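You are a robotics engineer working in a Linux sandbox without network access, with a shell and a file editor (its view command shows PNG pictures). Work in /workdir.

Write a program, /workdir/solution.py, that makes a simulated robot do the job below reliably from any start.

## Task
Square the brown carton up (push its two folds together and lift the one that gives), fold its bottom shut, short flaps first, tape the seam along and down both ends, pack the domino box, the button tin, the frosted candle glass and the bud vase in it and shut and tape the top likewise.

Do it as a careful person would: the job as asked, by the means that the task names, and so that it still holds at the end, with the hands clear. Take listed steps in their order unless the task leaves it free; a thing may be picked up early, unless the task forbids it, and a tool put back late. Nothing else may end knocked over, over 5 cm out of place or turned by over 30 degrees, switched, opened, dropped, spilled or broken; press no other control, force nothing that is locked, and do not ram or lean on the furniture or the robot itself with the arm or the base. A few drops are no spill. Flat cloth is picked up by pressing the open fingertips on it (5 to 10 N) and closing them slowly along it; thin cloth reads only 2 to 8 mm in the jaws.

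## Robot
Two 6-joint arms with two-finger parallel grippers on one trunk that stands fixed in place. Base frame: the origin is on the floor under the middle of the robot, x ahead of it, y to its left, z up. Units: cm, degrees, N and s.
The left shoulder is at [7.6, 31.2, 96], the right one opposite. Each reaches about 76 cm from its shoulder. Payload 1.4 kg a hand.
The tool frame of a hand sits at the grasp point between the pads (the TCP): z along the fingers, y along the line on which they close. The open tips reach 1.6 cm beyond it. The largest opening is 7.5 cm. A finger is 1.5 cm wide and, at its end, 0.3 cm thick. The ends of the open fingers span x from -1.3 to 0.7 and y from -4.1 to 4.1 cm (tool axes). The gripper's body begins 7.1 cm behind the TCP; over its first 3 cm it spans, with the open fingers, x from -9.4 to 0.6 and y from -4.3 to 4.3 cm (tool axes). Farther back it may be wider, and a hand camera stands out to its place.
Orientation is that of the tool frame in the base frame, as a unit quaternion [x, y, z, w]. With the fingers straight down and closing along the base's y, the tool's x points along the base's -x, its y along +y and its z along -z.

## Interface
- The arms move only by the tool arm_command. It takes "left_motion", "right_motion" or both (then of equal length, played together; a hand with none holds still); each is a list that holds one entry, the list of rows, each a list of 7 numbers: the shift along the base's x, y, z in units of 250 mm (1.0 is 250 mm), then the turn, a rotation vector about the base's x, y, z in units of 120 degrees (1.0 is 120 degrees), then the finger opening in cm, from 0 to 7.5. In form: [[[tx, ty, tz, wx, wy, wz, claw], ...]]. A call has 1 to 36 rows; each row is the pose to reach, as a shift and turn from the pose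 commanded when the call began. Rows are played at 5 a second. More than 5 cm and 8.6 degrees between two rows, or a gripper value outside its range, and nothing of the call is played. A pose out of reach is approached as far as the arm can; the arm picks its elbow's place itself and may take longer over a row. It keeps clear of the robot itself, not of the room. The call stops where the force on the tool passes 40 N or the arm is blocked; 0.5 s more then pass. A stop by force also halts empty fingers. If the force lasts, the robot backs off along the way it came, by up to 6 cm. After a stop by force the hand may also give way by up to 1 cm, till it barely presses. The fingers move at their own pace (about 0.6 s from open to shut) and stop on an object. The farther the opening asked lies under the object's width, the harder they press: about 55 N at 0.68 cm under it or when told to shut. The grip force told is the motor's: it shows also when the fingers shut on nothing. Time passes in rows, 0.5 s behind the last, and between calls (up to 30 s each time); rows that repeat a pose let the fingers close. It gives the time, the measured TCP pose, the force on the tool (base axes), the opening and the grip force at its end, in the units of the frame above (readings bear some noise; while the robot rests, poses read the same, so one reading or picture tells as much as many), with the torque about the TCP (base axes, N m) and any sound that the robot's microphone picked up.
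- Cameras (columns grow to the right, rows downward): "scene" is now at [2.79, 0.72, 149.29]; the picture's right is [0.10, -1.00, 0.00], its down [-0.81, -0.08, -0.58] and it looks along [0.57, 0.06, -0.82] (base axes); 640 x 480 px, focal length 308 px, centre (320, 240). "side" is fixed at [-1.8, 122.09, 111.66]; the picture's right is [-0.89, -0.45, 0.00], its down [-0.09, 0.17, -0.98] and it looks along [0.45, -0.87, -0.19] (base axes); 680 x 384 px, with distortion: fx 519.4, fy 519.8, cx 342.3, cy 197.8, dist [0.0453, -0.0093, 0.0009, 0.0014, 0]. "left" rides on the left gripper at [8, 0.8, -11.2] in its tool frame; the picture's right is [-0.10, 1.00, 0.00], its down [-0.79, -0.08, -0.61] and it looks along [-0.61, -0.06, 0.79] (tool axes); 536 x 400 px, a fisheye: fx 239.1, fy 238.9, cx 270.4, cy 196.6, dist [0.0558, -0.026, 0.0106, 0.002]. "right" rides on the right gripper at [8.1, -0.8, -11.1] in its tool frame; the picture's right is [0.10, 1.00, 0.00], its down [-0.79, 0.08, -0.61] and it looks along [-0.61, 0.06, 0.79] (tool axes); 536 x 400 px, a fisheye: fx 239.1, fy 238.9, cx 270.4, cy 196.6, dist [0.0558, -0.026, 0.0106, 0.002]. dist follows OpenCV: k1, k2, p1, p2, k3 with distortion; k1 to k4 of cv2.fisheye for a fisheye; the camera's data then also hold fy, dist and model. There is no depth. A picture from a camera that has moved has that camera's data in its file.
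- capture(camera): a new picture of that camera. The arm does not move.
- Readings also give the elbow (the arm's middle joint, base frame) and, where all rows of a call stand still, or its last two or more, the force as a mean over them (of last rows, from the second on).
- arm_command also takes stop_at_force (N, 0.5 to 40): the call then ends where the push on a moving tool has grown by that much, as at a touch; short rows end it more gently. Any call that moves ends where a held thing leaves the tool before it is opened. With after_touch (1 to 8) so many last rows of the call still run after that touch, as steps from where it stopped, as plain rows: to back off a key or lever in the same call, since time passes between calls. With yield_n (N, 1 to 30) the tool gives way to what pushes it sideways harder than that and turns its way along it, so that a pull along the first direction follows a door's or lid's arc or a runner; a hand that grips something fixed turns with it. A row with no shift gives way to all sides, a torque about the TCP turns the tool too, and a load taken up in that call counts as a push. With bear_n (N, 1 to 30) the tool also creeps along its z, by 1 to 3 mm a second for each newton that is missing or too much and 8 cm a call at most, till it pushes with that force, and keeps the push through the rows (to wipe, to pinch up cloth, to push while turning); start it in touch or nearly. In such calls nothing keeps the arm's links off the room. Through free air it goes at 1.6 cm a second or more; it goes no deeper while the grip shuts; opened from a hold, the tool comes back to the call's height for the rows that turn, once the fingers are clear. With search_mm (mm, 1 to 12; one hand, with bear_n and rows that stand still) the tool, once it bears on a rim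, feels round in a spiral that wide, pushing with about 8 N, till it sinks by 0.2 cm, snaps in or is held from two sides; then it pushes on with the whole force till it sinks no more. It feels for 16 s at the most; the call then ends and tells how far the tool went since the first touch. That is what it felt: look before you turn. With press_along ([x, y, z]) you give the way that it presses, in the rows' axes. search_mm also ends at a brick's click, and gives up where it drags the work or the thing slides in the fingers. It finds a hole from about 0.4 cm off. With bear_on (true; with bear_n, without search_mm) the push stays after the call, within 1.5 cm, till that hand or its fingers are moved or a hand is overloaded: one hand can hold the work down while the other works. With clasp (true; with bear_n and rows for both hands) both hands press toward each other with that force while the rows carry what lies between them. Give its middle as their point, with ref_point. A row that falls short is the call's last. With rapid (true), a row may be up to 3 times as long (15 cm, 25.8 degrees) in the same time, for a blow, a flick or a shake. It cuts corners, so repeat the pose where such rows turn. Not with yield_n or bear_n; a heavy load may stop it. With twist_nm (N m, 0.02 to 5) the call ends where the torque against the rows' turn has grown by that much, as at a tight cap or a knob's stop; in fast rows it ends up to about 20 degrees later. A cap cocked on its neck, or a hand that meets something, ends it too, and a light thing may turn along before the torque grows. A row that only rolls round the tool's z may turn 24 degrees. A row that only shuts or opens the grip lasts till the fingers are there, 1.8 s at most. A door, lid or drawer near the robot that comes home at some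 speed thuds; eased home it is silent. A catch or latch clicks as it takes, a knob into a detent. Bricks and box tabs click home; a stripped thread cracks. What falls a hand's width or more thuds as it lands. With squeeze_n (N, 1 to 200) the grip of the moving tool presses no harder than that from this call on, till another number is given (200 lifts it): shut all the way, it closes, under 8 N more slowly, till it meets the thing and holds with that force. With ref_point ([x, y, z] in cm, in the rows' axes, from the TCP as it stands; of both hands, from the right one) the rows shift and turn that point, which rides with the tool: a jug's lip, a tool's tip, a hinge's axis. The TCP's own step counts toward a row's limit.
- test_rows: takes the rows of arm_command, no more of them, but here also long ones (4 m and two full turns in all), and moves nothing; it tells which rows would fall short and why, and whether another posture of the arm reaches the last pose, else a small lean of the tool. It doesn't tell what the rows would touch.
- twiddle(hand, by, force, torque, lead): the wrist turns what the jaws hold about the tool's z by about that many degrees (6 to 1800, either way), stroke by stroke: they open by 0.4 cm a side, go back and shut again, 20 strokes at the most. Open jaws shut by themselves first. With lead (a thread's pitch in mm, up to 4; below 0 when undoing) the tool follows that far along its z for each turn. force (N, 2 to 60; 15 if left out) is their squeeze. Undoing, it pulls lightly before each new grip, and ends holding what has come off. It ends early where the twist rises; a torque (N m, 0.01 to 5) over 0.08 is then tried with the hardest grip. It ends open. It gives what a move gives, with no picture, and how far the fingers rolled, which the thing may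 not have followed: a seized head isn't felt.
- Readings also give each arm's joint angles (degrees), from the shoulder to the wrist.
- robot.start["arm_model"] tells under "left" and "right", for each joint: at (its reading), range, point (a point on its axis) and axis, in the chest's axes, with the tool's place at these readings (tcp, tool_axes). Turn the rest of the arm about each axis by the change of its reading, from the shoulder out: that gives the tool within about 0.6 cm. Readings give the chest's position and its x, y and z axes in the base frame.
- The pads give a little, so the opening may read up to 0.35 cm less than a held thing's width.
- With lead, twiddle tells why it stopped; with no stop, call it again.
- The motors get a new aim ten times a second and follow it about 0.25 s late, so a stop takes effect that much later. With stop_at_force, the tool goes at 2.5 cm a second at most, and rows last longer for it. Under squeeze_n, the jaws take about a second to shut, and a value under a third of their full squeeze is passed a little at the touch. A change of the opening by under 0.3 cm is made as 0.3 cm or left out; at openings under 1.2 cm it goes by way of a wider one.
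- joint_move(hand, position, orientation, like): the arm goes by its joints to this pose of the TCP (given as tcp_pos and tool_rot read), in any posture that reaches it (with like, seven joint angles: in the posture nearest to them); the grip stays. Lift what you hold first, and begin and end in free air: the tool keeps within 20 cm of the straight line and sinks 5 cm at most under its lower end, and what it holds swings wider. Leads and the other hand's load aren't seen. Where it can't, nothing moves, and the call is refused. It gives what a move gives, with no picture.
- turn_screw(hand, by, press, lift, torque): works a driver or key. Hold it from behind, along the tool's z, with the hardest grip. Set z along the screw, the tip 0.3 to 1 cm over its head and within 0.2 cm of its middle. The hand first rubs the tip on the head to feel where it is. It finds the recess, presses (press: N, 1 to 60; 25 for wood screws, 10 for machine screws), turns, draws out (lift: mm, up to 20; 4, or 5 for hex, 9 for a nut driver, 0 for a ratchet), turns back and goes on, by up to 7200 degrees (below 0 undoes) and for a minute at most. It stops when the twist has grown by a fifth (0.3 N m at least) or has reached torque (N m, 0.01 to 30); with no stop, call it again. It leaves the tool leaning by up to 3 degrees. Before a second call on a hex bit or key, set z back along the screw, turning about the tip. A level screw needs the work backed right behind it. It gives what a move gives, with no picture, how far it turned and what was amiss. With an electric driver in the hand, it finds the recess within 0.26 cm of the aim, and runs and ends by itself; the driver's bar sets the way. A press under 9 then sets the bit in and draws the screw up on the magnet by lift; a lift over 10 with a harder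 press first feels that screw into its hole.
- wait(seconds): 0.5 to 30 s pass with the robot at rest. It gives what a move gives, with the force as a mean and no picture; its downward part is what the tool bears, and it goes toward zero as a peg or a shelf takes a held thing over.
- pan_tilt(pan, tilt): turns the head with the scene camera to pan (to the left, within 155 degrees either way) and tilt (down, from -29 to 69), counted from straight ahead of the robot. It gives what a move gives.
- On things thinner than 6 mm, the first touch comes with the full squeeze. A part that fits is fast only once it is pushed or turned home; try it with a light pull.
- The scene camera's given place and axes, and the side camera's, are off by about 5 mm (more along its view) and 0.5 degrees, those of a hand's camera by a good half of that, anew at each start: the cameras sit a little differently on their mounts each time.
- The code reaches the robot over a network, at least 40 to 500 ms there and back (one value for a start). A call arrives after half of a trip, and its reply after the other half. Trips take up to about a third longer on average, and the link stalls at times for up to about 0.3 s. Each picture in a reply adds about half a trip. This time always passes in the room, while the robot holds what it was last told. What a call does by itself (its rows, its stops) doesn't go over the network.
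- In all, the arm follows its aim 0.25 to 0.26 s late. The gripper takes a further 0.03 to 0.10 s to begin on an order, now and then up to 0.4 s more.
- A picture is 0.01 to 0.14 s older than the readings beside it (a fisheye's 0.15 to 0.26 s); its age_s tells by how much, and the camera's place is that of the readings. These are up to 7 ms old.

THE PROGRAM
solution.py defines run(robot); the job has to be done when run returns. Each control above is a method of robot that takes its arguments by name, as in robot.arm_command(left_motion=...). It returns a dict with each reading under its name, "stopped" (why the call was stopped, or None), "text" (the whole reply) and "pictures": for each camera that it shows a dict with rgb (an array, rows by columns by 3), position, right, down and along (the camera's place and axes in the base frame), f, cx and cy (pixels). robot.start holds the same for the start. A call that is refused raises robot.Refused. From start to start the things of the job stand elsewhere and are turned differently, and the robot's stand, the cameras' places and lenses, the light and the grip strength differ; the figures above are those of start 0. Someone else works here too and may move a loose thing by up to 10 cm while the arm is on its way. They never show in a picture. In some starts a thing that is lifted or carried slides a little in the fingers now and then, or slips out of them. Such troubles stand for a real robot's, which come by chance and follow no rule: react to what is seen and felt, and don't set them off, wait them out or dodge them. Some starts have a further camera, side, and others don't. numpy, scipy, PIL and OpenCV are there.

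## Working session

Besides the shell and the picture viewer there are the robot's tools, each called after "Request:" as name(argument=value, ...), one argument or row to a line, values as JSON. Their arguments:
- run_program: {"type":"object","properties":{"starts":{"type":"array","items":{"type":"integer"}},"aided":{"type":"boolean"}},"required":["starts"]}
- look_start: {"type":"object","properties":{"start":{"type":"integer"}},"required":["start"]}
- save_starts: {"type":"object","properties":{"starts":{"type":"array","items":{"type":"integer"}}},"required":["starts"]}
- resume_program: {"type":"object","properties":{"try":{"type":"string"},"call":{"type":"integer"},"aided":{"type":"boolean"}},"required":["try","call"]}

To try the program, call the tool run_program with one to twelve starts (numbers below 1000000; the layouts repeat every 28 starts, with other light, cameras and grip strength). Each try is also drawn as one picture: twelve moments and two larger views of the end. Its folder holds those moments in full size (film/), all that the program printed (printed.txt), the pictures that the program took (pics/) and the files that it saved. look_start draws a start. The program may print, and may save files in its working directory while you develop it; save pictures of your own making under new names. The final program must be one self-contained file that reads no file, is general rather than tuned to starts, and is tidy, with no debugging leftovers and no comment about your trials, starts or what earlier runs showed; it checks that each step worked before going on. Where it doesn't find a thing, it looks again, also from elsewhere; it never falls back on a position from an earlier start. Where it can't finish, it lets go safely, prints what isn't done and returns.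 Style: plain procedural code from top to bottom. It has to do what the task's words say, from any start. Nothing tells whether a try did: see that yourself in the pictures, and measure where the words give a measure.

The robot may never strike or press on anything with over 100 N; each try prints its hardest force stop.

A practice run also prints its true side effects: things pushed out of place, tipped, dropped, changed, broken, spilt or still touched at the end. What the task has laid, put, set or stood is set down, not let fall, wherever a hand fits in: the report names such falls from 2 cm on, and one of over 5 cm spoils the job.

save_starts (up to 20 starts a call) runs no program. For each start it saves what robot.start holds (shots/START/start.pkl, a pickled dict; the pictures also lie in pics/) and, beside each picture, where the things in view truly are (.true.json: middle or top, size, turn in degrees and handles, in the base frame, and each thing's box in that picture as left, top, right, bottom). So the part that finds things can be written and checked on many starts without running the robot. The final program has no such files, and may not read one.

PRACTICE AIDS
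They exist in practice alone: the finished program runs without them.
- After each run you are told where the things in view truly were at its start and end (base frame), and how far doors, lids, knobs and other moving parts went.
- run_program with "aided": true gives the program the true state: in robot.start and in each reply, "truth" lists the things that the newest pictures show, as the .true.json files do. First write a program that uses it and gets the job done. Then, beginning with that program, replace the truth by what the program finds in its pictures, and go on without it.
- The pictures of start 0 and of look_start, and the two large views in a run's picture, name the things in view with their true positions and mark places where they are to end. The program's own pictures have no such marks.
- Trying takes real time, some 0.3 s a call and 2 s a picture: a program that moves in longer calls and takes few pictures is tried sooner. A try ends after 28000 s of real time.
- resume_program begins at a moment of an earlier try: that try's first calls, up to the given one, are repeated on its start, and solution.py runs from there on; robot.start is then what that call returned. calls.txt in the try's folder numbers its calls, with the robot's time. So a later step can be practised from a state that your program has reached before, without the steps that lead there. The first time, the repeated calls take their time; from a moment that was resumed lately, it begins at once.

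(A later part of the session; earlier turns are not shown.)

Request:
run_program(
  starts=[7,14,8,10],
  aided=true,
)

```text
start 7: the program ran to its end; ended at 1298 s after 614 calls; force stops 0; side effects: none; picture: runs/109_start7/film.png
truly, at the start (base frame, cm): brown carton middle [48.5, -1.9, 74.2], turned -95.0 degrees; domino box middle [53.7, 20.5, 75.7], turned -93.0 degrees; brown carton inside top [44.1, -1.5, 81.8], turned -95.0 degrees; button tin middle [70.5, 0.8, 75.7], turned 29.0 degrees; frosted candle glass middle [43.0, -36.8, 77.2], turned 110.0 degrees; bud vase middle [72.8, -19.4, 77.6], turned -68.0 degrees; brown carton back bottom flap middle [38.4, -16.1, 75.1], turned to 0.0 degrees (shut 90.0, open 0.0); short shaker middle [42.5, 30.0, 76.7], turned -101.0 degrees; brown carton right bottom flap middle [38.5, -19.6, 74.4], turned to -0.0 degrees (shut 90.0, open 0.0); brown carton back wall middle [47.3, -16.8, 75.1], turned to 178.0 degrees (shut 90.0, open 0.0); brown carton front bottom flap middle [39.6, -1.2, 74.2], turned to 0.0 degrees (shut 90.0, open 0.0); brown carton left bottom flap middle [40.3, 2.3, 74.8], turned to 0.0 degrees (shut 90.0, open 0.0); brown carton back top flap middle [56.1, -17.5, 75.1], turned to 0.0 degrees (shut 90.0, open 0.0); tall shaker middle [46.5, 16.0, 78.7], turned -81.0 degrees; brown carton left wall middle [48.8, 1.6, 74.8], turned to 2.0 degrees (shut 90.0, open 0.0); brown carton front top flap middle [57.4, -2.6, 74.2], turned to 0.0 degrees (shut 90.0, open 0.0)
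truly, at the end (base frame, cm): brown carton middle [46.1, -10.9, 79.2], turned 161.0 degrees; domino box middle [49.3, 0.3, 76.4], turned 161.0 degrees; brown carton inside top [48.5, -3.6, 74.8], turned 161.0 degrees; button tin middle [47.4, -6.3, 76.4], turned -20.0 degrees; frosted candle glass middle [40.7, -3.9, 77.9], turned -123.0 degrees; bud vase middle [41.7, 3.7, 78.3], turned 27.0 degrees; short shaker middle [42.5, 30.0, 76.7], turned -101.0 degrees; red tape gun middle [54.4, -51.0, 76.9], turned 8.0 degrees; tall shaker middle [46.5, 16.0, 78.7], turned -81.0 degrees; brown carton front top flap middle [47.3, -7.3, 84.3], turned to 90.3 degrees (shut 90.0, open 0.0)
truly, parts that move: brown carton back bottom flap turns from 90 (shut) to 0 (open) degrees: 0 at the start, -5.2 to 90.5 on the way, 90 at the end; brown carton right bottom flap turns from 90 (shut) to 0 (open) degrees: -0 at the start, -0 to 165.3 on the way, 89.7 at the end; brown carton back wall turns from 90 (shut) to 0 (open) degrees: 178 at the start, 56.3 to 178 on the way, 91.5 at the end; brown carton front bottom flap turns from 90 (shut) to 0 (open) degrees: 0 at the start, -6.3 to 90.4 on the way, 90 at the end; brown carton left bottom flap turns from 90 (shut) to 0 (open) degrees: 0 at the start, -0.1 to 172 on the way, 89.7 at the end; brown carton back top flap turns from 90 (shut) to 0 (open) degrees: 0 at the start, -0.8 to 90.4 on the way, 90.3 at the end; brown carton left wall turns from 90 (shut) to 0 (open) degrees: 2 at the start, 2 to 123.7 on the way, 88.5 at the end; brown carton front top flap turns from 90 (shut) to 0 (open) degrees: 0 at the start, -5.6 to 90.3 on the way, 90.3 at the end
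make_room t=46: the frosted candle glass is not where it was
open_carton t=228: a pose was out of reach
open_carton t=262: a pose was out of reach
shut_long_flaps t=421: a pose was out of reach

start 14: the program ran to its end; ended at 1063 s after 587 calls; force stops 0; side effects: none; picture: runs/109_start14/film.png
truly, at the start (base frame, cm): brown carton middle [45.3, -4.1, 74.2], turned 10.0 degrees; domino box middle [54.1, 39.3, 75.7], turned 99.0 degrees; brown carton inside top [46.1, -8.4, 81.8], turned 10.0 degrees; button tin middle [53.9, 19.6, 75.7], turned -8.0 degrees; frosted candle glass middle [59.5, -23.2, 77.2], turned 123.0 degrees; bud vase middle [44.8, -22.7, 77.6], turned 128.0 degrees; short shaker middle [37.5, 40.0, 76.7], turned -101.0 degrees; tall shaker middle [41.5, 26.0, 78.7], turned -81.0 degrees; red tape gun middle [49.9, -40.8, 76.9], turned 6.0 degrees
truly, at the end (base frame, cm): brown carton middle [42.8, -3.5, 79.2], turned 169.0 degrees; domino box middle [44.5, 8.0, 76.4], turned 175.0 degrees; brown carton inside top [44.3, 4.0, 74.8], turned 169.0 degrees; button tin middle [43.5, 1.3, 76.4], turned -11.0 degrees; frosted candle glass middle [36.7, 2.4, 77.9], turned -127.0 degrees; bud vase middle [36.7, 9.8, 78.3], turned 165.0 degrees; short shaker middle [37.5, 40.0, 76.7], turned -101.0 degrees; tall shaker middle [41.5, 26.0, 78.7], turned -81.0 degrees; red tape gun middle [49.1, -41.0, 76.9], turned 6.0 degrees; brown carton back top flap middle [44.7, 7.9, 84.3], turned to 90.3 degrees (shut 90.0, open 0.0); brown carton right top flap middle [36.9, 5.5, 83.9], turned to 90.0 degrees (shut 90.0, open 0.0); brown carton back wall middle [45.4, 11.6, 79.2], turned to 91.3 degrees (shut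 90.0, open 0.0); brown carton right wall middle [33.1, 6.2, 79.2], turned to 88.7 degrees (shut 90.0, open 0.0)
truly, parts that move: brown carton left bottom flap turns from 90 (shut) to 0 (open) degrees: 0 at the start, 0 to 171.2 on the way, 89.7 at the end; brown carton left top flap turns from 90 (shut) to 0 (open) degrees: 0 at the start, -5.9 to 172 on the way, 90.4 at the end; brown carton front top flap turns from 90 (shut) to 0 (open) degrees: 0 at the start, -5.7 to 90.3 on the way, 90.2 at the end; brown carton front bottom flap turns from 90 (shut) to 0 (open) degrees: 0 at the start, -5.4 to 90.4 on the way, 90 at the end; brown carton left wall turns from 90 (shut) to 0 (open) degrees: 2 at the start, 2 to 124.3 on the way, 88.7 at the end; brown carton back top flap turns from 90 (shut) to 0 (open) degrees: 0 at the start, -2.4 to 90.3 on the way, 90.3 at the end; brown carton back bottom flap turns from 90 (shut) to 0 (open) degrees: 0 at the start, -6 to 90.5 on the way, 90 at the end; brown carton back wall turns from 90 (shut) to 0 (open) degrees: 178 at the start, 55.7 to 178 on the way, 91.3 at the end
make_room t=39: the button tin is not where it was
make_room t=80: the frosted candle glass is not where it was

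start 8: the program ran to its end; ended at 1132 s after 576 calls; force stops 0; side effects: none; picture: runs/109_start8/film.png
truly, at the start (base frame, cm): brown carton middle [45.1, -1.6, 74.2], turned -64.0 degrees; domino box middle [53.4, 36.6, 75.7], turned 164.0 degrees; brown carton inside top [41.1, -3.6, 81.8], turned -64.0 degrees; button tin middle [70.7, 3.8, 75.7], turned 74.0 degrees; frosted candle glass middle [65.8, -30.7, 77.2], turned 18.0 degrees; bud vase middle [69.1, -7.2, 77.6], turned 29.0 degrees; brown carton front bottom flap middle [37.1, -5.5, 74.2], turned to 0.0 degrees (shut 90.0, open 0.0); tall shaker middle [46.5, 21.0, 78.7], turned -81.0 degrees; brown carton left bottom flap middle [35.9, -2.2, 74.8], turned to 0.0 degrees (shut 90.0, open 0.0); brown carton back bottom flap middle [43.7, -19.0, 75.1], turned to 0.0 degrees (shut 90.0, open 0.0); brown carton left wall middle [43.6, 1.6, 74.8], turned to 2.0 degrees (shut 90.0, open 0.0); brown carton left top flap middle [51.2, 5.3, 74.8], turned to 0.0 degrees (shut 90.0, open 0.0); brown carton back wall middle [51.7, -15.1, 75.1], turned to 178.0 degrees (shut 90.0, open 0.0); brown carton front top flap middle [53.1, 2.3, 74.2], turned to 0.0 degrees (shut 90.0, open 0.0); short shaker middle [42.5, 35.0, 76.7], turned -101.0 degrees; brown carton back top flap middle [59.7, -11.2, 75.1], turned to 0.0 degrees (shut 90.0, open 0.0)
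truly, at the end (base frame, cm): brown carton middle [44.2, -5.9, 79.2], turned 167.0 degrees; domino box middle [46.2, 4.9, 76.4], turned 166.0 degrees; brown carton inside top [45.9, 1.6, 74.8], turned 167.0 degrees; button tin middle [45.7, -1.9, 76.3], turned -14.0 degrees; frosted candle glass middle [38.2, 0.5, 77.9], turned 163.0 degrees; bud vase middle [38.3, 8.2, 78.3], turned 117.0 degrees; short shaker middle [42.5, 35.0, 76.7], turned -101.0 degrees; tall shaker middle [46.5, 21.0, 78.7], turned -81.0 degrees; red tape gun middle [54.8, -46.0, 76.9], turned 6.0 degrees; brown carton right top flap middle [38.5, 3.4, 83.9], turned to 90.0 degrees (shut 90.0, open 0.0); brown carton back top flap middle [46.4, 5.5, 84.3], turned to 90.3 degrees (shut 90.0, open 0.0)
truly, parts that move: brown carton front bottom flap turns from 90 (shut) to 0 (open) degrees: 0 at the start, -4.2 to 90.4 on the way, 90 at the end; brown carton left bottom flap turns from 90 (shut) to 0 (open) degrees: 0 at the start, -1 to 170.9 on the way, 89.7 at the end; brown carton back bottom flap turns from 90 (shut) to 0 (open) degrees: 0 at the start, -6.1 to 90.4 on the way, 90 at the end; brown carton left wall turns from 90 (shut) to 0 (open) degrees: 2 at the start, 2 to 122.9 on the way, 88.4 at the end; brown carton left top flap turns from 90 (shut) to 0 (open) degrees: 0 at the start, -5.6 to 171.3 on the way, 90.2 at the end; brown carton back wall turns from 90 (shut) to 0 (open) degrees: 178 at the start, 57.1 to 178 on the way, 91.6 at the end; brown carton front top flap turns from 90 (shut) to 0 (open) degrees: 0 at the start, -4.3 to 90.3 on the way, 90.3 at the end; brown carton back top flap turns from 90 (shut) to 0 (open) degrees: 0 at the start, -0.3 to 90.3 on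 the way, 90.3 at the end

start 10: the program ran to its end; ended at 1042 s after 501 calls; force stops 0; side effects: sold carton left is still touched; picture: runs/109_start10/film.png
truly, at the start (base frame, cm): brown carton middle [50.0, -5.0, 74.2], turned -105.0 degrees; domino box middle [69.4, 21.9, 75.7], turned 158.0 degrees; brown carton inside top [45.7, -3.9, 81.8], turned -105.0 degrees; button tin middle [70.5, 1.9, 75.7], turned -127.0 degrees; frosted candle glass middle [61.6, -31.9, 77.2], turned -142.0 degrees; bud vase middle [71.4, -8.1, 77.6], turned 104.0 degrees; brown carton back bottom flap middle [37.6, -17.3, 75.1], turned to 0.0 degrees (shut 90.0, open 0.0); brown carton right bottom flap middle [37.1, -20.7, 74.4], turned to -0.0 degrees (shut 90.0, open 0.0); brown carton back wall middle [46.2, -19.5, 75.1], turned to 178.0 degrees (shut 90.0, open 0.0); short shaker middle [42.5, 35.0, 76.7], turned -101.0 degrees; brown carton front bottom flap middle [41.5, -2.8, 74.2], turned to 0.0 degrees (shut 90.0, open 0.0); brown carton back top flap middle [54.8, -21.8, 75.1], turned to 0.0 degrees (shut 90.0, open 0.0); brown carton left bottom flap middle [42.7, 0.5, 74.8], turned to 0.0 degrees (shut 90.0, open 0.0); brown carton left wall middle [50.9, -1.6, 74.8], turned to 2.0 degrees (shut 90.0, open 0.0); tall shaker middle [46.5, 21.0, 78.7], turned -81.0 degrees; brown carton front top flap middle [58.6, -7.3, 74.2], turned to 0.0 degrees (shut 90.0, open 0.0)
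truly, at the end (base frame, cm): brown carton middle [27.5, 2.8, 85.7], turned -6.0 degrees; domino box middle [58.3, 37.1, 75.7], turned 162.0 degrees; brown carton inside top [27.3, 10.4, 90.2], turned -6.0 degrees; button tin middle [70.5, 1.9, 75.7], turned -127.0 degrees; frosted candle glass middle [67.5, -31.8, 77.2], turned 171.0 degrees; bud vase middle [69.9, -19.5, 77.6], turned 87.0 degrees; brown carton back wall middle [28.5, 18.2, 85.9], turned to 87.6 degrees (shut 90.0, open 0.0); brown carton back bottom flap middle [27.0, 14.4, 90.8], turned to 89.8 degrees (shut 90.0, open 0.0); short shaker middle [42.5, 35.0, 76.7], turned -101.0 degrees; brown carton right bottom flap middle [34.1, 9.6, 92.0], turned to 89.7 degrees (shut 90.0, open 0.0); brown carton left bottom flap middle [19.8, 11.4, 88.8], turned to 89.7 degrees (shut 90.0, open 0.0); brown carton back top flap middle [30.5, 18.1, 77.3], turned to 0.3 degrees (shut 90.0, open 0.0); brown carton right wall middle [38.9, 9.3, 88.3], turned to 92.4 degrees (shut 90.0, open 0.0); tall shaker middle [46.5, 21.0, 78.7], turned -81.0 degrees; brown carton front bottom flap middle [26.7, 6.6, 91.0], turned to 86.7 degrees (shut 90.0, open 0.0); brown carton left wall middle [17.2, 11.7, 83.3], turned to 92.4 degrees (shut 90.0, open 0.0)
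truly, parts that move: brown carton back bottom flap turns from 90 (shut) to 0 (open) degrees: 0 at the start, -11.5 to 90.3 on the way, 89.8 at the end; brown carton right bottom flap turns from 90 (shut) to 0 (open) degrees: -0 at the start, -0.1 to 156.1 on the way, 89.7 at the end; brown carton back wall turns from 90 (shut) to 0 (open) degrees: 178 at the start, 51.4 to 178 on the way, 87.6 at the end; brown carton front bottom flap turns from 90 (shut) to 0 (open) degrees: 0 at the start, -3.4 to 90.3 on the way, 86.7 at the end; brown carton back top flap turns from 90 (shut) to 0 (open) degrees: 0 at the start, -1.3 to 4.3 on the way, 0.3 at the end; brown carton left bottom flap turns from 90 (shut) to 0 (open) degrees: 0 at the start, 0 to 167.6 on the way, 89.7 at the end; brown carton left wall turns from 90 (shut) to 0 (open) degrees: 2 at the start, 2 to 128.6 on the way, 92.4 at the end; brown carton front top flap turns from 90 (shut) to 0 (open) degrees: 0 at the start, -0.3 to 3.1 on the way, -0.1 at the end
make_room t=46: the frosted candle glass is not where it was
open_carton t=217: a flap was missed
seal t=531: the roller has left the seam
seal t=648: the roller has left the seam
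seal t=711: stopped in row 5 (right hand): the held thing left the tool; the comma
seal t=759: stopped in row 1 (right hand): the held thing left the tool; the comma
seal t=857: the roller has left the seam
seal t=973: the roller has left the seam
GAVE UP seal
move_gun t=994: not found: tape gun
```

```bash
cd /workdir && grep -v '^#' runs/109_start10/log.txt | awk '/MARK 13/{f=1} f' | cut -c1-190 | head -120
```

```text
MARK 13 seal  219 t=446
    see 6933/0.98 (1) [45.8 -0.8 86.6] turn 77.9 shear -2.0 flaps [48.0, 50.0, 86.0, 92.0] ERR [-0.1 -0.1 -0.1] 0.4 max 0.3
     wall 87.4 bot 46 46 - - [45.9 -0.6 86.6] 75.7
    look box [-0.6, -0.5] 2; tin UNSEEN [-0.3, -0.3] -4; vase [-0.4, -0.2]; glass [-0.5, -0.1]; tall [-0.1, -0.1] -2; short [-0.2, -0.3] 0; gun [-0.1, -0.2] 0
hand sees tape gun 6.0 [0.5 0.9] 0.0
width tape gun 22.0
    red tape gun c=[49.6, -52.9, 76.9] y=7.0 t=0
MARK 13 seal  233 t=470
    see 6934/0.98 (1) [45.8 -0.8 86.6] turn 77.7 shear -2.0 flaps [48.0, 50.0, 86.0, 92.0] ERR [-0.1 -0.1 -0.1] 0.2 max 0.3
     wall 87.4 bot 46 46 - - [45.9 -0.6 86.6] 75.7
    look box [-0.6, -0.5] 2; tin UNSEEN [-0.3, -0.3] -4; vase [-0.4, -0.2]; glass [-0.5, -0.1]; tall [-0.1, -0.1] -3; short [-0.2, -0.3] 2; gun [-0.3, -0.1] 0
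hand sees tape gun 6.3 [0.4 0.7] -0.8
width tape gun 22.1
    red tape gun c=[49.1, -49.9, 76.9] y=33.0 t=0
    see 6966/0.98 (1) [45.8 -0.8 86.6] turn 77.7 shear -2.0 flaps [48.0, 50.0, 86.0, 92.0] ERR [-0.1 -0.1 -0.1] 0.0 max 0.3
     wall 87.4 bot - 46 - - [45.9 -0.6 86.6] 75.7
     wall 89.0 bot 87 90 90 90 [47.   0.9 86.6] 84.4
ROLL [-10.5   8.5  80.    0.    0. ] -> [  0.3 -10.8   8.8] trim [-0.1  0.   0. ] [' [0. 0. 0.]']
ROLL [-10.5   8.   80.    0.    0. ] -> [  0.3 -11.2   8.9] trim [-0.3  0.   0. ] [' [0. 0. 0.]']
held 7.1 [47.2  0.8 84.4 -2.  90.  90.  90.  90. ] [1.4 1.5 6.8]
MARK aim 248 t=507
roller [ 1.2 -1.1] 7.3
ROLL [-15.   7.  82.   0.   0.] -> [ -0.6 -12.2   5.7] trim [-0.  0.  0.] [' [ 0.2  1.  -1.1]']
ROLL [-14.5   0.4  84.    0.    0. ] -> [  0.1 -13.3   0.4] trim [-0.  0.  0.] [' [ 0.2  1.  -1.1]']
ROLL [-14.5  -0.8  84.    0.    0. ] -> [  0.4 -13.9   0.3] trim [-0.2  0.  -0.7] [' [ 0.2  1.  -1.1]']
ROLL [-12.6  -0.8  84.    7.    0. ] -> [ -0.3 -11.3  -1.5] trim [-0.1  0.  -0.7] [' [ 0.2  1.  -1.1]']
ROLL [-12.6   0.4  84.    7.    0. ] -> [-0.3 -9.3 -1.6] trim [ 0.   0.  -0.7] [' [ 0.2  1.  -1.1]']
ROLL [-12.6   1.6  84.    7.    0. ] -> [ 0.1 -9.4  1. ] trim [-0.   0.  -0.7] ['rip [ 0.2  1.  -1.1]']
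ROLL [-12.6   2.8  84.    7.    0. ] -> [ 0.2 -9.4  0.5] trim [-0.1  0.  -0.7] [' [ 0.2  1.  -1.1]']
ROLL [-12.6   4.   84.    7.    0. ] -> [ 0.1 -9.4  2.2] trim [-0.2  0.  -0.7] ['rip [ 0.2  1.  -1.1]']
ROLL [-12.6   4.7  84.    7.    0. ] -> [-0.3 -7.9  2.6] trim [-0.   0.  -0.7] [' [ 0.2  1.  -1.1]']
ROLL [-12.6   5.4  84.    7.    0. ] -> [-0.4 -7.8  2.7] trim [ 0.1  0.  -0.7] [' [ 0.2  1.  -1.1]']
ROLL [-12.6   6.1  84.    7.    0. ] -> [-0.  -7.7  3.5] trim [ 0.2  0.  -0.7] [' [ 0.2  1.  -1.1]']
ROLL [-12.6   6.8  84.    7.    0. ] -> [ 0.  -7.6  4.6] trim [ 0.1  0.  -0.7] ['rip [ 0.2  1.  -1.1]']
ROLL [-12.6   6.8  83.    1.5   0. ] -> [  0.5 -10.3   6.2] trim [-0.   0.  -0.7] [' [ 0.2  1.  -1.1]']
ROLL [-10.2   6.9  80.    0.    0.5] -> [  0.6 -11.3   6.9] trim [-0.3  0.5 -0.7] [' [ 0.3  2.5 -1. ]']
ROLL [-10.2   6.9  80.    0.    0.5] -> [  0.2 -10.5   6.5] trim [-0.4  0.7 -0.7] [' [ 0.3  2.5 -1. ]']
ROLL [-10.2   6.7  77.    0.    4. ] -> [-1.3 -9.9  3.7] trim [ 0.1  0.5 -0.7] [' [ 0.3  2.5 -1. ]']
IN seal:1640
Trouble: the roller has left the seam
MARK 13 seal  274 t=562
    see 7359/0.95 7480/0.92 (2) [42.4  1.4 86.6] turn 83.1 shear -2.0 flaps [52.0, 53.0, 88.0, 92.0] ERR [-0.1 -0.1 -0. ] 0.5 max 0.4
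     wall 87.4 bot 49 53 89 - [42.4  1.5 86.6] 80.6
    look box [-0.6, -0.5] 2; tin UNSEEN [-0.3, -0.3] -4; vase [-0.3, -0.2]; glass [-0.5, -0.1]; tall [-0.1, -0.1] -2; short [-0.2, -0.3] 2; gun [-0.3, -0.1] 1
hand sees tape gun 6.4 [0.5 1. ] 0.0
width tape gun 22.0
    red tape gun c=[50.2, -50.5, 77.0] y=33.0 t=1
MARK 13 seal  288 t=585
    see 7496/0.94 (1) [42.2  1.4 86.6] turn 83.1 shear -2.0 flaps [52.0, 53.0, 88.0, 92.0] ERR [-0.2 -0.1 -0. ] 0.5 max 0.4
     wall 87.4 bot 49 53 89 - [42.4  1.5 86.6] 80.6
    look box [-0.6, -0.5] 2; tin UNSEEN [-0.3, -0.3] -4; vase [-0.3, -0.2]; glass [-0.5, -0.1]; tall [-0.1, -0.1] -3; short [-0.2, -0.3] 2; gun [-0.4, -0.0] 0
hand sees tape gun 6.3 [0.4 0.6] -0.8
width tape gun 22.0
    red tape gun c=[49.4, -49.8, 76.9] y=33.0 t=0
    see 7511/0.94 (1) [42.2  1.4 86.6] turn 82.8 shear -2.0 flaps [52.0, 53.0, 88.0, 92.0] ERR [-0.2 -0.1 -0. ] 0.1 max 0.4
     wall 87.4 bot - 53 89 - [42.4  1.5 86.6] 80.6
     wall 87.4 bot 88 90 90 90 [42.5  1.6 86.6] 82.1
ROLL [-10.5   8.5  80.    0.    0. ] -> [  0.4 -10.9   9.2] trim [-0.2  0.   0. ] [' [0. 0. 0.]']
ROLL [-10.5   8.   80.    0.    0. ] -> [  0.2 -10.9   8.6] trim [-0.3  0.   0. ] [' [0. 0. 0.]']
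held 5.8 [42.7  1.4 83.1 -2.  90.  90.  90.  90. ] [0.4 0.  0.4]
MARK aim 303 t=623
roller [ 1.7 -1. ] 6.7
ROLL [-15.   7.  82.   0.   0.] -> [  0.  -15.7   8.4] trim [-0.3  0.   0. ] [' [ 0.2  1.  -2.2]']
ROLL [-14.5   0.4  84.    0.    0. ] -> [  0.1 -14.7   1.3] trim [-0.3  0.   0. ] [' [ 0.2  1.  -2.2]']
ROLL [-14.5  -0.8  84.    0.    0. ] -> [  0.  -14.6   0.2] trim [-0.3  0.  -0.6] [' [ 0.2  1.  -2.2]']
ROLL [-12.6  -0.8  84.    7.    0. ] -> [ -0.3 -11.3  -1.2] trim [-0.2  0.  -0.6] [' [ 0.2  1.  -2.2]']
ROLL [-12.6   0.4  84.    7.    0. ] -> [ -0.3 -11.   -0.5] trim [-0.   0.  -0.6] [' [ 0.2  1.  -2.2]']
ROLL [-12.6   1.6  84.    7.    0. ] -> [ -0.2 -11.    0.8] trim [ 0.1  0.  -0.6] [' [ 0.2  1.  -2.2]']
ROLL [-12.6   2.8  84.    7.    0. ] -> [ -0.2 -10.9   2.2] trim [ 0.1  0.  -0.6] ['rip [ 0.2  1.  -2.2]']
ROLL [-12.6   3.5  84.    7.    0. ] -> [ -0.2 -10.8   3.5] trim [ 0.2  0.  -0.6] ['rip [ 0.2  1.  -2.2]']
ROLL [-12.6   4.2  84.    7.    0. ] -> [ -0.1 -10.8   3.6] trim [ 0.3  0.  -0.6] [' [ 0.2  1.  -2.2]']
ROLL [-12.6   4.2  83.    1.5   0. ] -> [  0.2 -12.4   4. ] trim [ 0.2  0.  -0.6] [' [ 0.2  1.  -2.2]']
ROLL [-12.6   5.   83.    1.5   0. ] -> [  0.1 -12.3   4. ] trim [ 0.1  0.  -0.6] [' [ 0.2  0.9 -2.2]']
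ROLL [-12.6   5.8  83.    1.5   0. ] -> [ -0.  -12.3   5.1] trim [ 0.1  0.  -0.6] [' [ 0.2  0.9 -2.2]']
ROLL [-12.6   6.6  83.    1.5   0. ] -> [ -0.2 -12.2   6. ] trim [ 0.2  0.  -0.6] [' [ 0.2  0.9 -2.2]']
ROLL [-10.2   6.9  80.    0.    0.5] -> [  0.7 -10.6   7.2] trim [-0.1  0.2 -0.6] [' [ 0.2  0.9 -2.2]']
ROLL [-10.2   6.7  77.    0.    4. ] -> [ -0.1 -11.6   6.1] trim [-0.   1.  -0.6] [' [ 0.2  0.9 -2.2]']
ROLL [-10.    6.7  75.    0.    8. ] -> [ -3.1 -11.1   1.7] trim [ 0.8  1.7 -0.6] [' [ 0.2  0.9 -2.2]']
IN seal:1640
Trouble: the roller has left the seam
MARK 13 seal  329 t=679
    see 7673/0.96 7801/0.96 (2) [40.7  1.6 86.6] turn 75.6 shear -2.0 flaps [55.0, 54.0, 88.0, 92.0] ERR [-0.1  0.  -0. ] 0.1 max 0.3
     wall 87.4 bot 51 53 90 - [40.7  1.6 86.6] 73.3
    body [41.   2.  86.7] long [0.97, -0.25, -0.0] across [0.29, 0.96, -0.01]
    body [46.   0.6 86.6] long [0.97, -0.23, 0.0] across [0.27, 0.96, 0.0]
    body [46.   0.6 86.6] long [0.97, -0.22, 0.0] across [0.27, 0.96, 0.0]
MARK 13 seal  335 t=696
    see 7151/0.98 7165/0.98 (2) [45.9  0.4 86.6] turn 76.8 shear -2.0 flaps [55.0, 54.0, 88.0, 92.0] ERR [-0.1 -0.1 -0. ] 0.2 max 0.3
     wall 87.4 bot 51 53 90 - [46.   0.6 86.6] 74.5
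    look box [-0.6, -0.5] 2; tin UNSEEN [-0.3, -0.3] -4; vase [-0.4, -0.2]; glass [-0.5, -0.1]; tall [-0.1, -0.1] -2; short [-0.2, -0.3] 0; gun [-0.4, -0.1] 2
hand sees tape gun 6.4 [0.4 0.5] -2.2
width tape gun 22.0
    red tape gun c=[50.4, -49.5, 76.9] y=32.0 t=0
IN seal:1638
Trouble: stopped in row 5 (right hand): the held thing left the tool; the commanded pose is now the measured one
MARK 13 seal  344 t=722
    see 7167/0.98 (1) [45.9  0.4 86.6] turn 76.6 shear -2.0 flaps [55.0, 54.0, 88.0, 91.0] ERR [-0.1 -0.1 -0. ] 0.0 max 0.3
     wall 87.4 bot 51 53 90 - [46.   0.6 86.6] 74.5
    look box [-0.6, -0.5] 2; tin UNSEEN [-0.3, -0.3] -4; vase [-0.4, -0.2]; glass [-0.5, -0.1]; tall [-0.1, -0.1] -3; short [-0.2, -0.3] 2; gun [-0.3, -0.1] 2
hand sees tape gun 6.5 [0.4 0.9] 0.0
width tape gun 22.1
    red tape gun c=[50.6, -49.7, 76.9] y=35.0 t=1
MARK 13 seal  358 t=745
    see 7153/0.98 (1) [45.9  0.4 86.6] turn 76.6 shear -2.0 flaps [55.0, 54.0, 88.0, 91.0] ERR [-0.1 -0.1 -0. ] 0.0 max 0.3
     wall 87.4 bot 51 53 90 - [46.   0.6 86.6] 74.5
    look box [-0.6, -0.5] 2; tin UNSEEN [-0.3, -0.3] -4; vase [-0.3, -0.2]; glass [-0.5, -0.1]; tall [-0.1, -0.1] -2; short [-0.2, -0.3] 0; gun [-0.4, -0.1] 0
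hand sees tape gun 6.4 [0.5 0.6] -1.5
width tape gun 22.0
    red tape gun c=[48.8, -49.3, 76.9] y=34.0 t=0
IN seal:1639
Trouble: stopped in row 1 (right hand): the held thing left the tool; the commanded pose is now the measured one
MARK 13 seal  368 t=769
    see 7169/0.98 (1) [45.9  0.4 86.6] turn 76.6 shear -2.0 flaps [55.0, 54.0, 88.0, 91.0] ERR [-0.1 -0.1 -0. ] 0.0 max 0.3
     wall 87.4 bot 51 53 90 - [46.   0.6 86.6] 74.5
    look box [-0.6, -0.5] 2; tin UNSEEN [-0.3, -0.3] -4; vase [-0.3, -0.2]; glass [-0.5, -0.1]; tall [-0.1, -0.1] -3; short [-0.2, -0.3] 2; gun [-0.3, -0.1] 1
hand sees tape gun 6.6 [0.7 1. ] 0.0
width tape gun 22.1
    red tape gun c=[49.2, -50.7, 76.9] y=34.0 t=1
MARK 13 seal  382 t=792
    see 7165/0.98 (1) [45.9  0.4 86.6] turn 76.6 shear -2.0 flaps [55.0, 54.0, 88.0, 91.0] ERR [-0.1 -0.1 -0. ] 0.0 max 0.3
```

View /workdir/runs/109_start10/film.png

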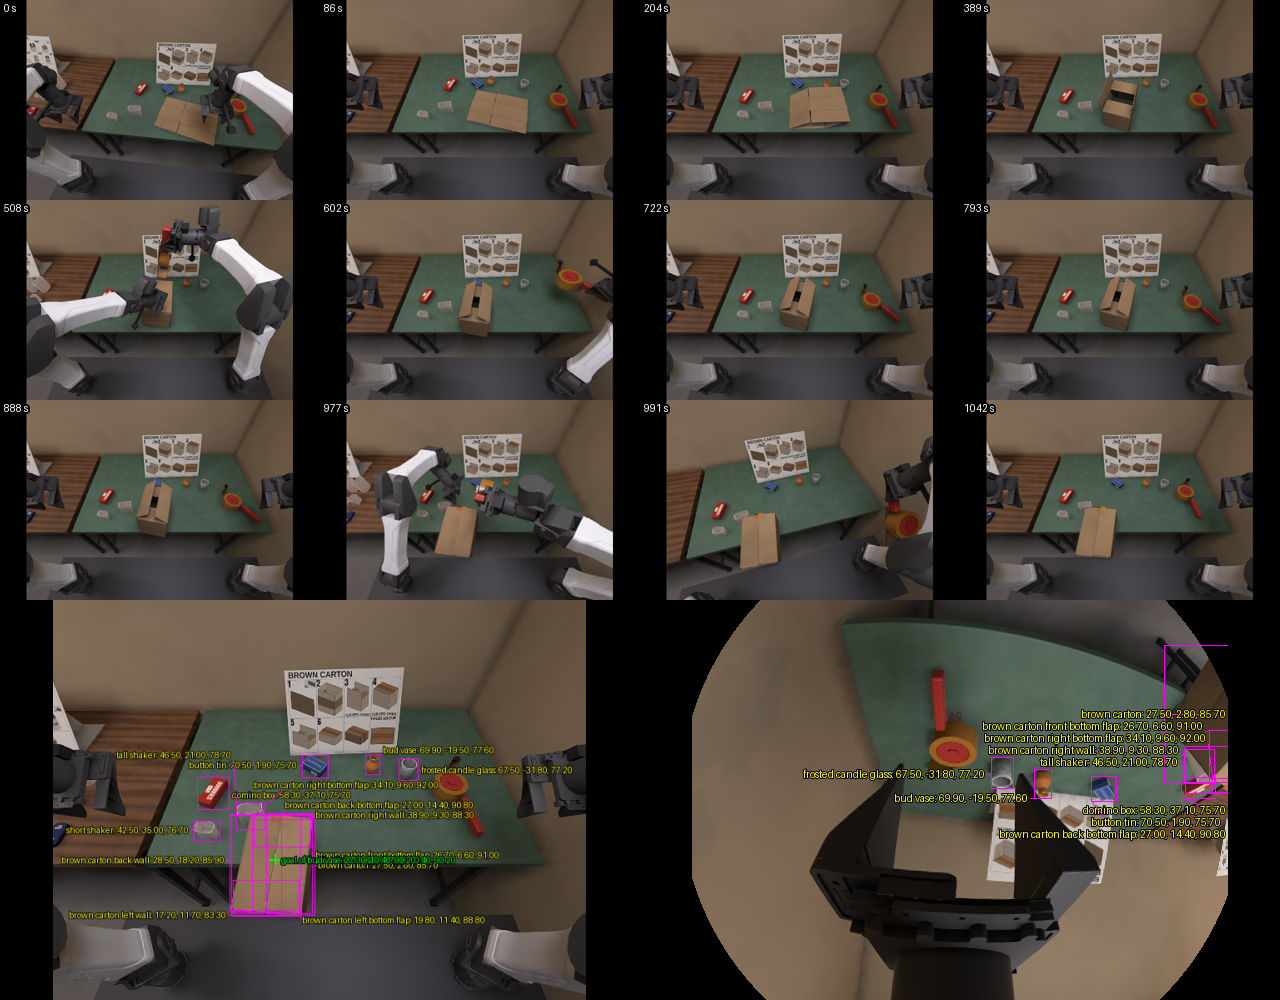

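```bash
cd /workdir && sed -n '/^#242 /,/^#268 /p' runs/109_start10/log.txt | grep '^#' | cut -c1-200; ./py roll.py 109_start10 244 268 | cut -c1-150
```

```text
#242 capture scene
#243 t=496 | L [ 39.1   1.2 103.8] e[0.1 0.1 0.1] r[-1.  0.  0.] F[ 0.  1. -0.] g7.49 | R [ 61.  -17.2 113.5] e[  2.6 -13.4  -5.1] r[  6.  43. -32.] F[19. 30. -0.] g2.18  
#244 t=500 | L [ 39.2   1.2 103.7] e[0.2 0.1 0.1] r[-1.  0.  0.] F[ 0.  1. -0.] g7.49 | R [ 58.4  -3.3 118.5] e[-0.   0.4 -0. ] r[ 0. -0.  1.] F[-0. -1. -0.] g2.18  
#245 t=504 | L [38.5  1.6 92.7] e[ 6.9 -6.   8.2] r[-17. -18.   1.] F[  0.   1. -17.] g5.53  
#246 t=506 | R [ 56.2  -2.2 115.1] e[0.1 0.1 0.3] r[ 0. -1.  1.] F[ 0. -0. -0.] g2.18  
#247 t=507 | R [ 56.2  -2.3 115.2] e[0.1 0.1 0.9] r[ 1. -2.  1.] F[-0. -0. -1.] g2.18  
#248 capture scene
#249 t=510 | R [ 59.6  -2.1 112.1] e[-0.2 -0.   0.5] r[ 0. -1.  0.] F[ 0.  0. -1.] g2.18  
#250 t=512 | R [ 61.6  -1.6 106.7] e[-0.4 -0.2  0.4] r[ 0. -0.  1.] F[ 1.  1. -1.] g2.18  
#251 t=514 | R [ 62.1  -1.4 106.6] e[-0.4 -0.1  1.3] r[ 1. -1.  1.] F[ 1.  1. -1.] g2.18  
#252 t=516 | R [ 60.4  -1.4 104.7] e[ 5.1 -1.7  1.9] r[  1. -21.  -5.] F[-11.  -2.  -5.] g2.21  
#253 t=517 | R [ 59.7  -1.  104.5] e[ 4.3 -1.4  0.4] r[ -0. -17.  -4.] F[-10.  -3.  -3.] g2.21  
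#254 t=519 | R [ 59.7  -0.8 107.1] e[ 4.2 -1.3  1.7] r[  0. -18.  -4.] F[-10.  -2.  -5.] g2.21  ['heard: rip']
#255 t=520 | R [ 59.9  -0.8 106.6] e[ 4.4 -1.3 -0.2] r[  0. -17.  -4.] F[-10.  -3.  -3.] g2.21  
#256 t=521 | R [ 59.5  -0.9 108.3] e[ 4.5 -1.2  0.5] r[  0. -18.  -4.] F[-10.  -3.  -4.] g2.21  ['heard: rip']
#257 t=522 | R [ 58.9  -1.1 108.6] e[ 4.1 -1.3  0.2] r[ -0. -15.  -4.] F[-9. -2. -3.] g2.21  
#258 t=523 | R [ 58.7  -1.1 108.7] e[ 4.2 -1.3 -0.2] r[ -0. -15.  -4.] F[-9. -3. -2.] g2.21  
#259 t=524 | R [ 58.6  -1.  109.5] e[ 4.4 -1.3  0. ] r[ -1. -15.  -6.] F[-10.  -3.  -3.] g2.21  
#260 t=525 | R [ 58.3  -1.1 110.7] e[ 4.3 -1.3  0.6] r[ -1. -16.  -6.] F[-10.  -3.  -4.] g2.21  ['heard: rip']
#261 t=527 | R [ 59.   -1.1 112.4] e[ 0.8 -0.4  1.2] r[ 1. -3. -0.] F[-1.  0. -2.] g2.18  
#262 t=528 | R [ 57.6  -0.5 113.1] e[0.3 0.1 1. ] r[ 2. -3.  1.] F[-0. -1. -2.] g2.18  
#263 t=530 | R [ 57.1  -0.7 112.8] e[0.3 0.2 0.7] r[ 1. -2.  1.] F[-1. -1. -1.] g2.18  
#264 t=531 | R [ 56.4  -1.2 110. ] e[ 0.9 -0.3  0.8] r[ 1. -4.  0.] F[-1. -1. -2.] g2.18  
#265 t=536 | L [ 37.    2.5 104.1] e[-0.1 -0.   0.1] r[-1.  1. -0.] F[ 1.  1. -0.] g7.50 | R [ 54.1  -4.5 117. ] e[-0.2  0.1  1. ] r[ 1. -2.  1.] F[ 0. -0. -2.] g2.18  
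#266 t=544 | R [ 46.3 -52.5 102.8] e[ 1.1  1.6 17.9] r[-1. -9.  6.] F[ 31.  -2. -48.] g2.18  ['heard: snap']
#267 t=546 | R [ 45.3 -54.   85.5] e[0.1 0.1 0.6] r[ 1. -1.  0.] F[ 1. -0. -2.] g2.18  
#268 t=548 | R [ 45.5 -54.2  80.5] e[ 0.3 -0.   0.6] r[ 0. -1. -0.] F[ 0. -0. -2.] g2.18  
246 [-10.5 8.5 80. 0. 0. ] -> [ 0.3 -10.8 8.8]  TRUE [-1.5 -9.8  7.7] w [ 7. -4.] tilt 77 [' [0. 0. 0.]'] 
247 [-10.5 8. 80. 0. 0. ] -> [ 0.3 -11.2 8.9]  TRUE [ -1.2 -10.8   8.8] w [ 8. -5.] tilt 74 [' [0. 0. 0.]'] 
249 [-15. 7. 82. 0. 0.] -> [ -0.6 -12.2 5.7]  TRUE [  0.3 -12.9   7.9] w [ 1. -7.] tilt 76 [' [ 0.2  1.  -1.1]'] 
250 [-14.5 0.4 84. 0. 0. ] -> [ 0.1 -13.3 0.4]  TRUE [  0.4 -12.6  -0.2] w [ 0. -5.] tilt 81 [' [ 0.2  1.  -1.1]'] 
251 [-14.5 -0.8 84. 0. 0. ] -> [ 0.4 -13.9 0.3]  TRUE [  0.8 -13.    0.2] w [-1. -6.] tilt 81 [' [ 0.2  1.  -1.1]'] 
252 [-12.6 -0.8 84. 7. 0. ] -> [ -0.3 -11.3 -1.5]  TRUE [  0.3 -12.5  -1.9] w [-0. -5.] tilt 81 [' [ 0.2  1.  -1.1]'] 
253 [-12.6 0.4 84. 7. 0. ] -> [-0.3 -9.3 -1.6]  TRUE [  0.2 -12.5  -2.2] w [ 0. -4.] tilt 85 [' [ 0.2  1.  -1.1]'] 
254 [-12.6 1.6 84. 7. 0. ] -> [ 0.1 -9.4 1. ]  TRUE [  0.7 -12.5   0.5] w [ 2. -5.] tilt 84 ['rip [ 0.2  1.  -1.1]'] 
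255 [-12.6 2.8 84. 7. 0. ] -> [ 0.2 -9.4 0.5]  TRUE [  0.8 -12.7  -0.1] w [ 2. -5.] tilt 84 [' [ 0.2  1.  -1.1]'] 
256 [-12.6 4. 84. 7. 0. ] -> [ 0.1 -9.4 2.2]  TRUE [  0.6 -12.4   1.7] w [ 2. -5.] tilt 84 ['rip [ 0.2  1.  -1.1]'] 
257 [-12.6 4.7 84. 7. 0. ] -> [-0.3 -7.9 2.6]  TRUE [  0.5 -12.5   1.9] w [-0. -4.] tilt 86 [' [ 0.2  1.  -1.1]'] 
258 [-12.6 5.4 84. 7. 0. ] -> [-0.4 -7.8 2.7]  TRUE [  0.3 -12.4   2. ] w [-3. -4.] tilt 86 [' [ 0.2  1.  -1.1]'] 
259 [-12.6 6.1 84. 7. 0. ] -> [-0. -7.7 3.5]  TRUE [  0.9 -12.5   2.8] w [-1. -5.] tilt 85 [' [ 0.2  1.  -1.1]'] 
260 [-12.6 6.8 84. 7. 0. ] -> [ 0. -7.6 4.6]  TRUE [  1.2 -12.5   4.1] w [-0. -6.] tilt 84 ['rip [ 0.2  1.  -1.1]'] 
261 [-12.6 6.8 83. 1.5 0. ] -> [ 0.5 -10.3 6.2]  TRUE [  1.6 -14.    5.7] w [-1. -7.] tilt 81 [' [ 0.2  1.  -1.1]'] 
262 [-10.2 6.9 80. 0. 0.5] -> [ 0.6 -11.3 6.9]  TRUE [  1.4 -12.7   4.7] w [ 1. -5.] tilt 82 [' [ 0.3  2.5 -1. ]'] 
263 [-10.2 6.9 80. 0. 0.5] -> [ 0.2 -10.5 6.5]  TRUE [  1.2 -13.1   6. ] w [-2. -5.] tilt 80 [' [ 0.3  2.5 -1. ]'] 
264 [-10.2 6.7 77. 0. 4. ] -> [-1.3 -9.9 3.7]  TRUE [ -0.2 -12.5   3.3] w [ 1. -3.] tilt 82 [' [ 0.3  2.5 -1. ]'] 
```

```bash
cd /workdir && grep -v '^#' runs/109_start10/log.txt | awk '/MARK 13 seal  382/{f=1} f' | grep -v 'look\|hand sees\|width\|red tape' | cut -c1-150 | head -90
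```

```text
MARK 13 seal  382 t=792
    see 7165/0.98 (1) [45.9  0.4 86.6] turn 76.6 shear -2.0 flaps [55.0, 54.0, 88.0, 91.0] ERR [-0.1 -0.1 -0. ] 0.0 max 0.3
     wall 87.4 bot 51 53 90 - [46.   0.6 86.6] 74.5
    see 7166/0.98 (1) [45.9  0.4 86.6] turn 76.6 shear -2.0 flaps [55.0, 54.0, 88.0, 91.0] ERR [-0.1 -0.1  0. ] -0.1 max 0.3
     wall 87.4 bot - 53 90 - [46.   0.6 86.6] 74.5
     wall 88.2 bot 86 90 90 90 [46.   1.2 86.6] 78.0
ROLL [-10.5   8.5  80.    0.    0. ] -> [  0.3 -10.7   8.8] trim [-0.1  0.   0. ] [' [0. 0. 0.]']
ROLL [-10.5   8.   80.    0.    0. ] -> [  0.4 -11.    8.7] trim [-0.3  0.   0. ] [' [0. 0. 0.]']
held 8.8 [45.9  1.2 78.6 -2.  90.  90.  90.  90. ] [0.1 0.8 2.1]
MARK aim 397 t=829
roller [ 2.4 -1. ] 6.3
ROLL [-15.   7.  82.   0.   0.] -> [  0.2 -14.9   7.4] trim [-0.4  0.   0. ] [' [ 0.2  0.9 -1.4]']
ROLL [-14.5   0.4  84.    0.    0. ] -> [  0.1 -14.8   1.3] trim [-0.4  0.   0. ] [' [ 0.2  0.9 -1.4]']
ROLL [-14.5  -0.8  84.    0.    0. ] -> [  0.1 -14.8   0.2] trim [-0.4  0.  -0.6] [' [ 0.2  0.9 -1.4]']
ROLL [-12.6  -0.8  84.    7.    0. ] -> [ -0.6 -11.6  -1.1] trim [-0.2  0.  -0.6] [' [ 0.2  0.9 -1.4]']
ROLL [-12.6   0.4  84.    7.    0. ] -> [-0.5 -9.1 -0.7] trim [ 0.   0.  -0.6] [' [ 0.2  0.9 -1.4]']
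ROLL [-12.6   1.6  84.    7.    0. ] -> [-0.4 -9.1  0.3] trim [ 0.2  0.  -0.6] [' [ 0.2  0.9 -1.4]']
ROLL [-12.6   2.8  84.    7.    0. ] -> [-0.3 -9.1  1.7] trim [ 0.3  0.  -0.6] ['rip [ 0.2  0.9 -1.4]']
ROLL [-12.6   3.5  84.    7.    0. ] -> [-0.2 -9.1  2.7] trim [ 0.4  0.  -0.6] [' [ 0.2  0.9 -1.4]']
ROLL [-12.6   4.2  84.    7.    0. ] -> [-0.2 -9.1  3.2] trim [ 0.5  0.  -0.6] [' [ 0.2  0.9 -1.4]']
ROLL [-12.6   4.9  84.    7.    0. ] -> [-0.1 -9.1  3.9] trim [ 0.5  0.  -0.6] ['rip [ 0.2  0.9 -1.4]']
ROLL [-12.6   4.9  83.    1.5   0. ] -> [  0.5 -10.2   4.2] trim [ 0.3  0.  -0.6] [' [ 0.2  0.9 -1.4]']
ROLL [-12.6   5.7  83.    1.5   0. ] -> [  0.8 -11.2   6.3] trim [-0.   0.  -0.6] [' [ 0.2  2.4 -1.4]']
ROLL [-10.2   6.9  80.    0.    0.5] -> [  0.5 -11.1   7.1] trim [-0.2  0.4 -0.6] [' [ 0.2  2.4 -1.4]']
ROLL [-10.2   6.9  80.    0.    0.5] -> [  0.2 -10.7   6.7] trim [-0.3  0.7 -0.6] [' [ 0.2  2.4 -1.4]']
ROLL [-10.2   6.9  80.    0.    0.5] -> [  0.1 -10.6   6.9] trim [-0.4  0.9 -0.6] [' [ 0.2  2.4 -1.4]']
ROLL [-10.2   6.9  80.    0.    0.5] -> [  0.1 -10.5   6.9] trim [-0.4  1.  -0.6] [' [ 0.2  2.4 -1.4]']
ROLL [-10.2   6.7  77.    0.    4. ] -> [ -0.5 -10.9   6.1] trim [-0.2  1.5 -0.6] [' [ 0.2  2.4 -1.4]']
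ROLL [-10.    6.7  75.    0.    8. ] -> [ -3.  -11.1   1.8] trim [ 0.6  2.1 -0.6] [' [ 0.2  2.4 -1.4]']
IN seal:1640
Trouble: the roller has left the seam
MARK 13 seal  425 t=887
    see 7343/0.93 7481/0.91 (2) [42.2  2.1 86.6] turn 80.3 shear -2.0 flaps [54.0, 54.0, 91.0, 91.0] ERR [-0.1 -0.1 -0.1] -0.1 max 0.3
     wall 87.4 bot 51 53 89 - [42.2  2.1 86.6] 78.4
    see 7510/0.93 (1) [42.2  2.1 86.6] turn 80.5 shear -2.0 flaps [54.0, 53.0, 91.0, 91.0] ERR [-0.1 -0.  -0. ] 0.1 max 0.3
     wall 87.4 bot - 53 89 - [42.2  2.1 86.6] 78.4
     wall 87.4 bot 86 90 90 90 [42.3  2.2 86.6] 79.1
ROLL [-10.5   8.5  80.    0.    0. ] -> [  0.2 -10.9   9.1] trim [-0.1  0.   0. ] [' [0. 0. 0.]']
ROLL [-10.5   8.   80.    0.    0. ] -> [  0.3 -10.9   8.7] trim [-0.2  0.   0. ] [' [0. 0. 0.]']
held 7.2 [42.4  2.1 80.5 -2.  90.  90.  90.  90. ] [0.2 0.  0. ]
MARK aim 440 t=925
roller [ 3.2 -0.9] 6.5
ROLL [-15.   7.  82.   0.   0.] -> [  0.  -15.3   7.8] trim [-0.2  0.   0. ] [' [ 0.2  0.9 -2.9]']
ROLL [-14.5   0.4  84.    0.    0. ] -> [  0.1 -14.5   1.3] trim [-0.3  0.   0. ] [' [ 0.2  0.9 -2.9]']
ROLL [-14.5  -0.8  84.    0.    0. ] -> [  0.3 -14.8   0.4] trim [-0.4  0.  -0.7] [' [ 0.2  0.9 -2.9]']
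ROLL [-12.6  -0.8  84.    7.    0. ] -> [ -0.4 -11.3  -1.4] trim [-0.2  0.  -0.7] [' [ 0.2  0.9 -2.9]']
ROLL [-12.6   0.4  84.    7.    0. ] -> [ -0.5 -10.9  -0.4] trim [-0.   0.  -0.7] [' [ 0.2  0.9 -2.9]']
ROLL [-12.6   1.6  84.    7.    0. ] -> [ -0.4 -10.8   0.8] trim [ 0.2  0.  -0.7] [' [ 0.2  0.9 -2.9]']
ROLL [-12.6   2.8  84.    7.    0. ] -> [ -0.2 -10.7   1.9] trim [ 0.3  0.  -0.7] ['rip [ 0.2  0.9 -2.9]']
ROLL [-12.6   3.5  84.    7.    0. ] -> [ -0.2 -10.7   2.3] trim [ 0.3  0.  -0.7] [' [ 0.2  0.9 -2.9]']
ROLL [-12.6   4.2  84.    7.    0. ] -> [ -0.1 -10.7   3.3] trim [ 0.4  0.  -0.7] ['rip [ 0.2  0.9 -2.9]']
ROLL [-12.6   4.9  84.    7.    0. ] -> [ -0.  -10.6   3.9] trim [ 0.4  0.  -0.7] [' [ 0.2  0.9 -2.9]']
ROLL [-12.6   4.9  83.    1.5   0. ] -> [  0.2 -12.3   4.4] trim [ 0.3  0.  -0.7] [' [ 0.2  0.9 -2.9]']
ROLL [-12.6   5.7  83.    1.5   0. ] -> [  0.2 -12.4   4.8] trim [ 0.2  0.  -0.7] [' [ 0.2  0.9 -2.9]']
ROLL [-12.6   6.5  83.    1.5   0. ] -> [  0.  -12.3   5.5] trim [ 0.2  0.  -0.7] [' [ 0.2  0.9 -2.9]']
ROLL [-12.6   7.3  83.    1.5   0. ] -> [ -0.1 -11.9   6.5] trim [ 0.3  0.  -0.7] [' [ 0.2  0.9 -2.9]']
ROLL [-10.2   6.9  80.    0.    0.5] -> [  0.5 -11.2   7.1] trim [ 0.   0.5 -0.7] [' [ 0.2  0.9 -2.9]']
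ROLL [-10.2   6.9  80.    0.    0.5] -> [  0.4 -11.3   6.9] trim [-0.1  1.  -0.7] [' [ 0.2  0.9 -2.9]']
ROLL [-10.2   6.9  80.    0.    0.5] -> [  0.3 -11.    7.2] trim [-0.2  1.4 -0.7] [' [ 0.2  0.9 -2.9]']
ROLL [-10.2   6.9  80.    0.    0.5] -> [  0.2 -10.8   7.4] trim [-0.3  1.7 -0.7] [' [ 0.2  0.9 -2.9]']
ROLL [-10.2   6.7  77.    0.    4. ] -> [ -0.7 -11.3   6.2] trim [-0.   2.4 -0.7] ['rip [ 0.2  0.9 -2.9]']
ROLL [-10.    6.7  75.    0.    8. ] -> [ -0.9 -11.1   6. ] trim [ 0.3  2.5 -0.7] [' [ 0.2  0.9 -2.9]']
ROLL [-6.5  6.7 73.   0.   9. ] -> [ -1.8 -10.5   5.7] trim [ 1.   2.5 -0.7] [' [ 0.2  0.9 -2.9]']
ROLL [-3.   6.7 72.   0.   9. ] -> [-1.9 -7.7  5.5] trim [ 1.8  2.5 -0.7] [' [ 0.2  0.9 -2.9]']
MARK half 462 t=959
     wall 87.5 bot 87 90 90 - [29.4  8.6 86.4] 66.6
     wall 92.0 bot 87 90 90 - [28.3 10.7 86.6] 80.2
ROLL [ 3.   6.7 55.   0.   9. ] -> [-3.7  2.3  1.7] trim [ 2.5  2.5 -0.7] ['snap [-0.7  1.3 -2.8]']
IN seal:1640
Trouble: the roller has left the seam
Trouble: a pose was out of reach
MARK 14 move_gun gun home 469 t=979
IN 
Trouble: not found: tape gun
MARK 14 move_gun gun home 487 t=1019
MARK 14 move_gun gun home 500 t=1042
Not done: taping the bottom, turning the carton over, packing the domino box, packing the button tin, packing the bud vase, packing the frosted candle
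END 501 t=1042
```

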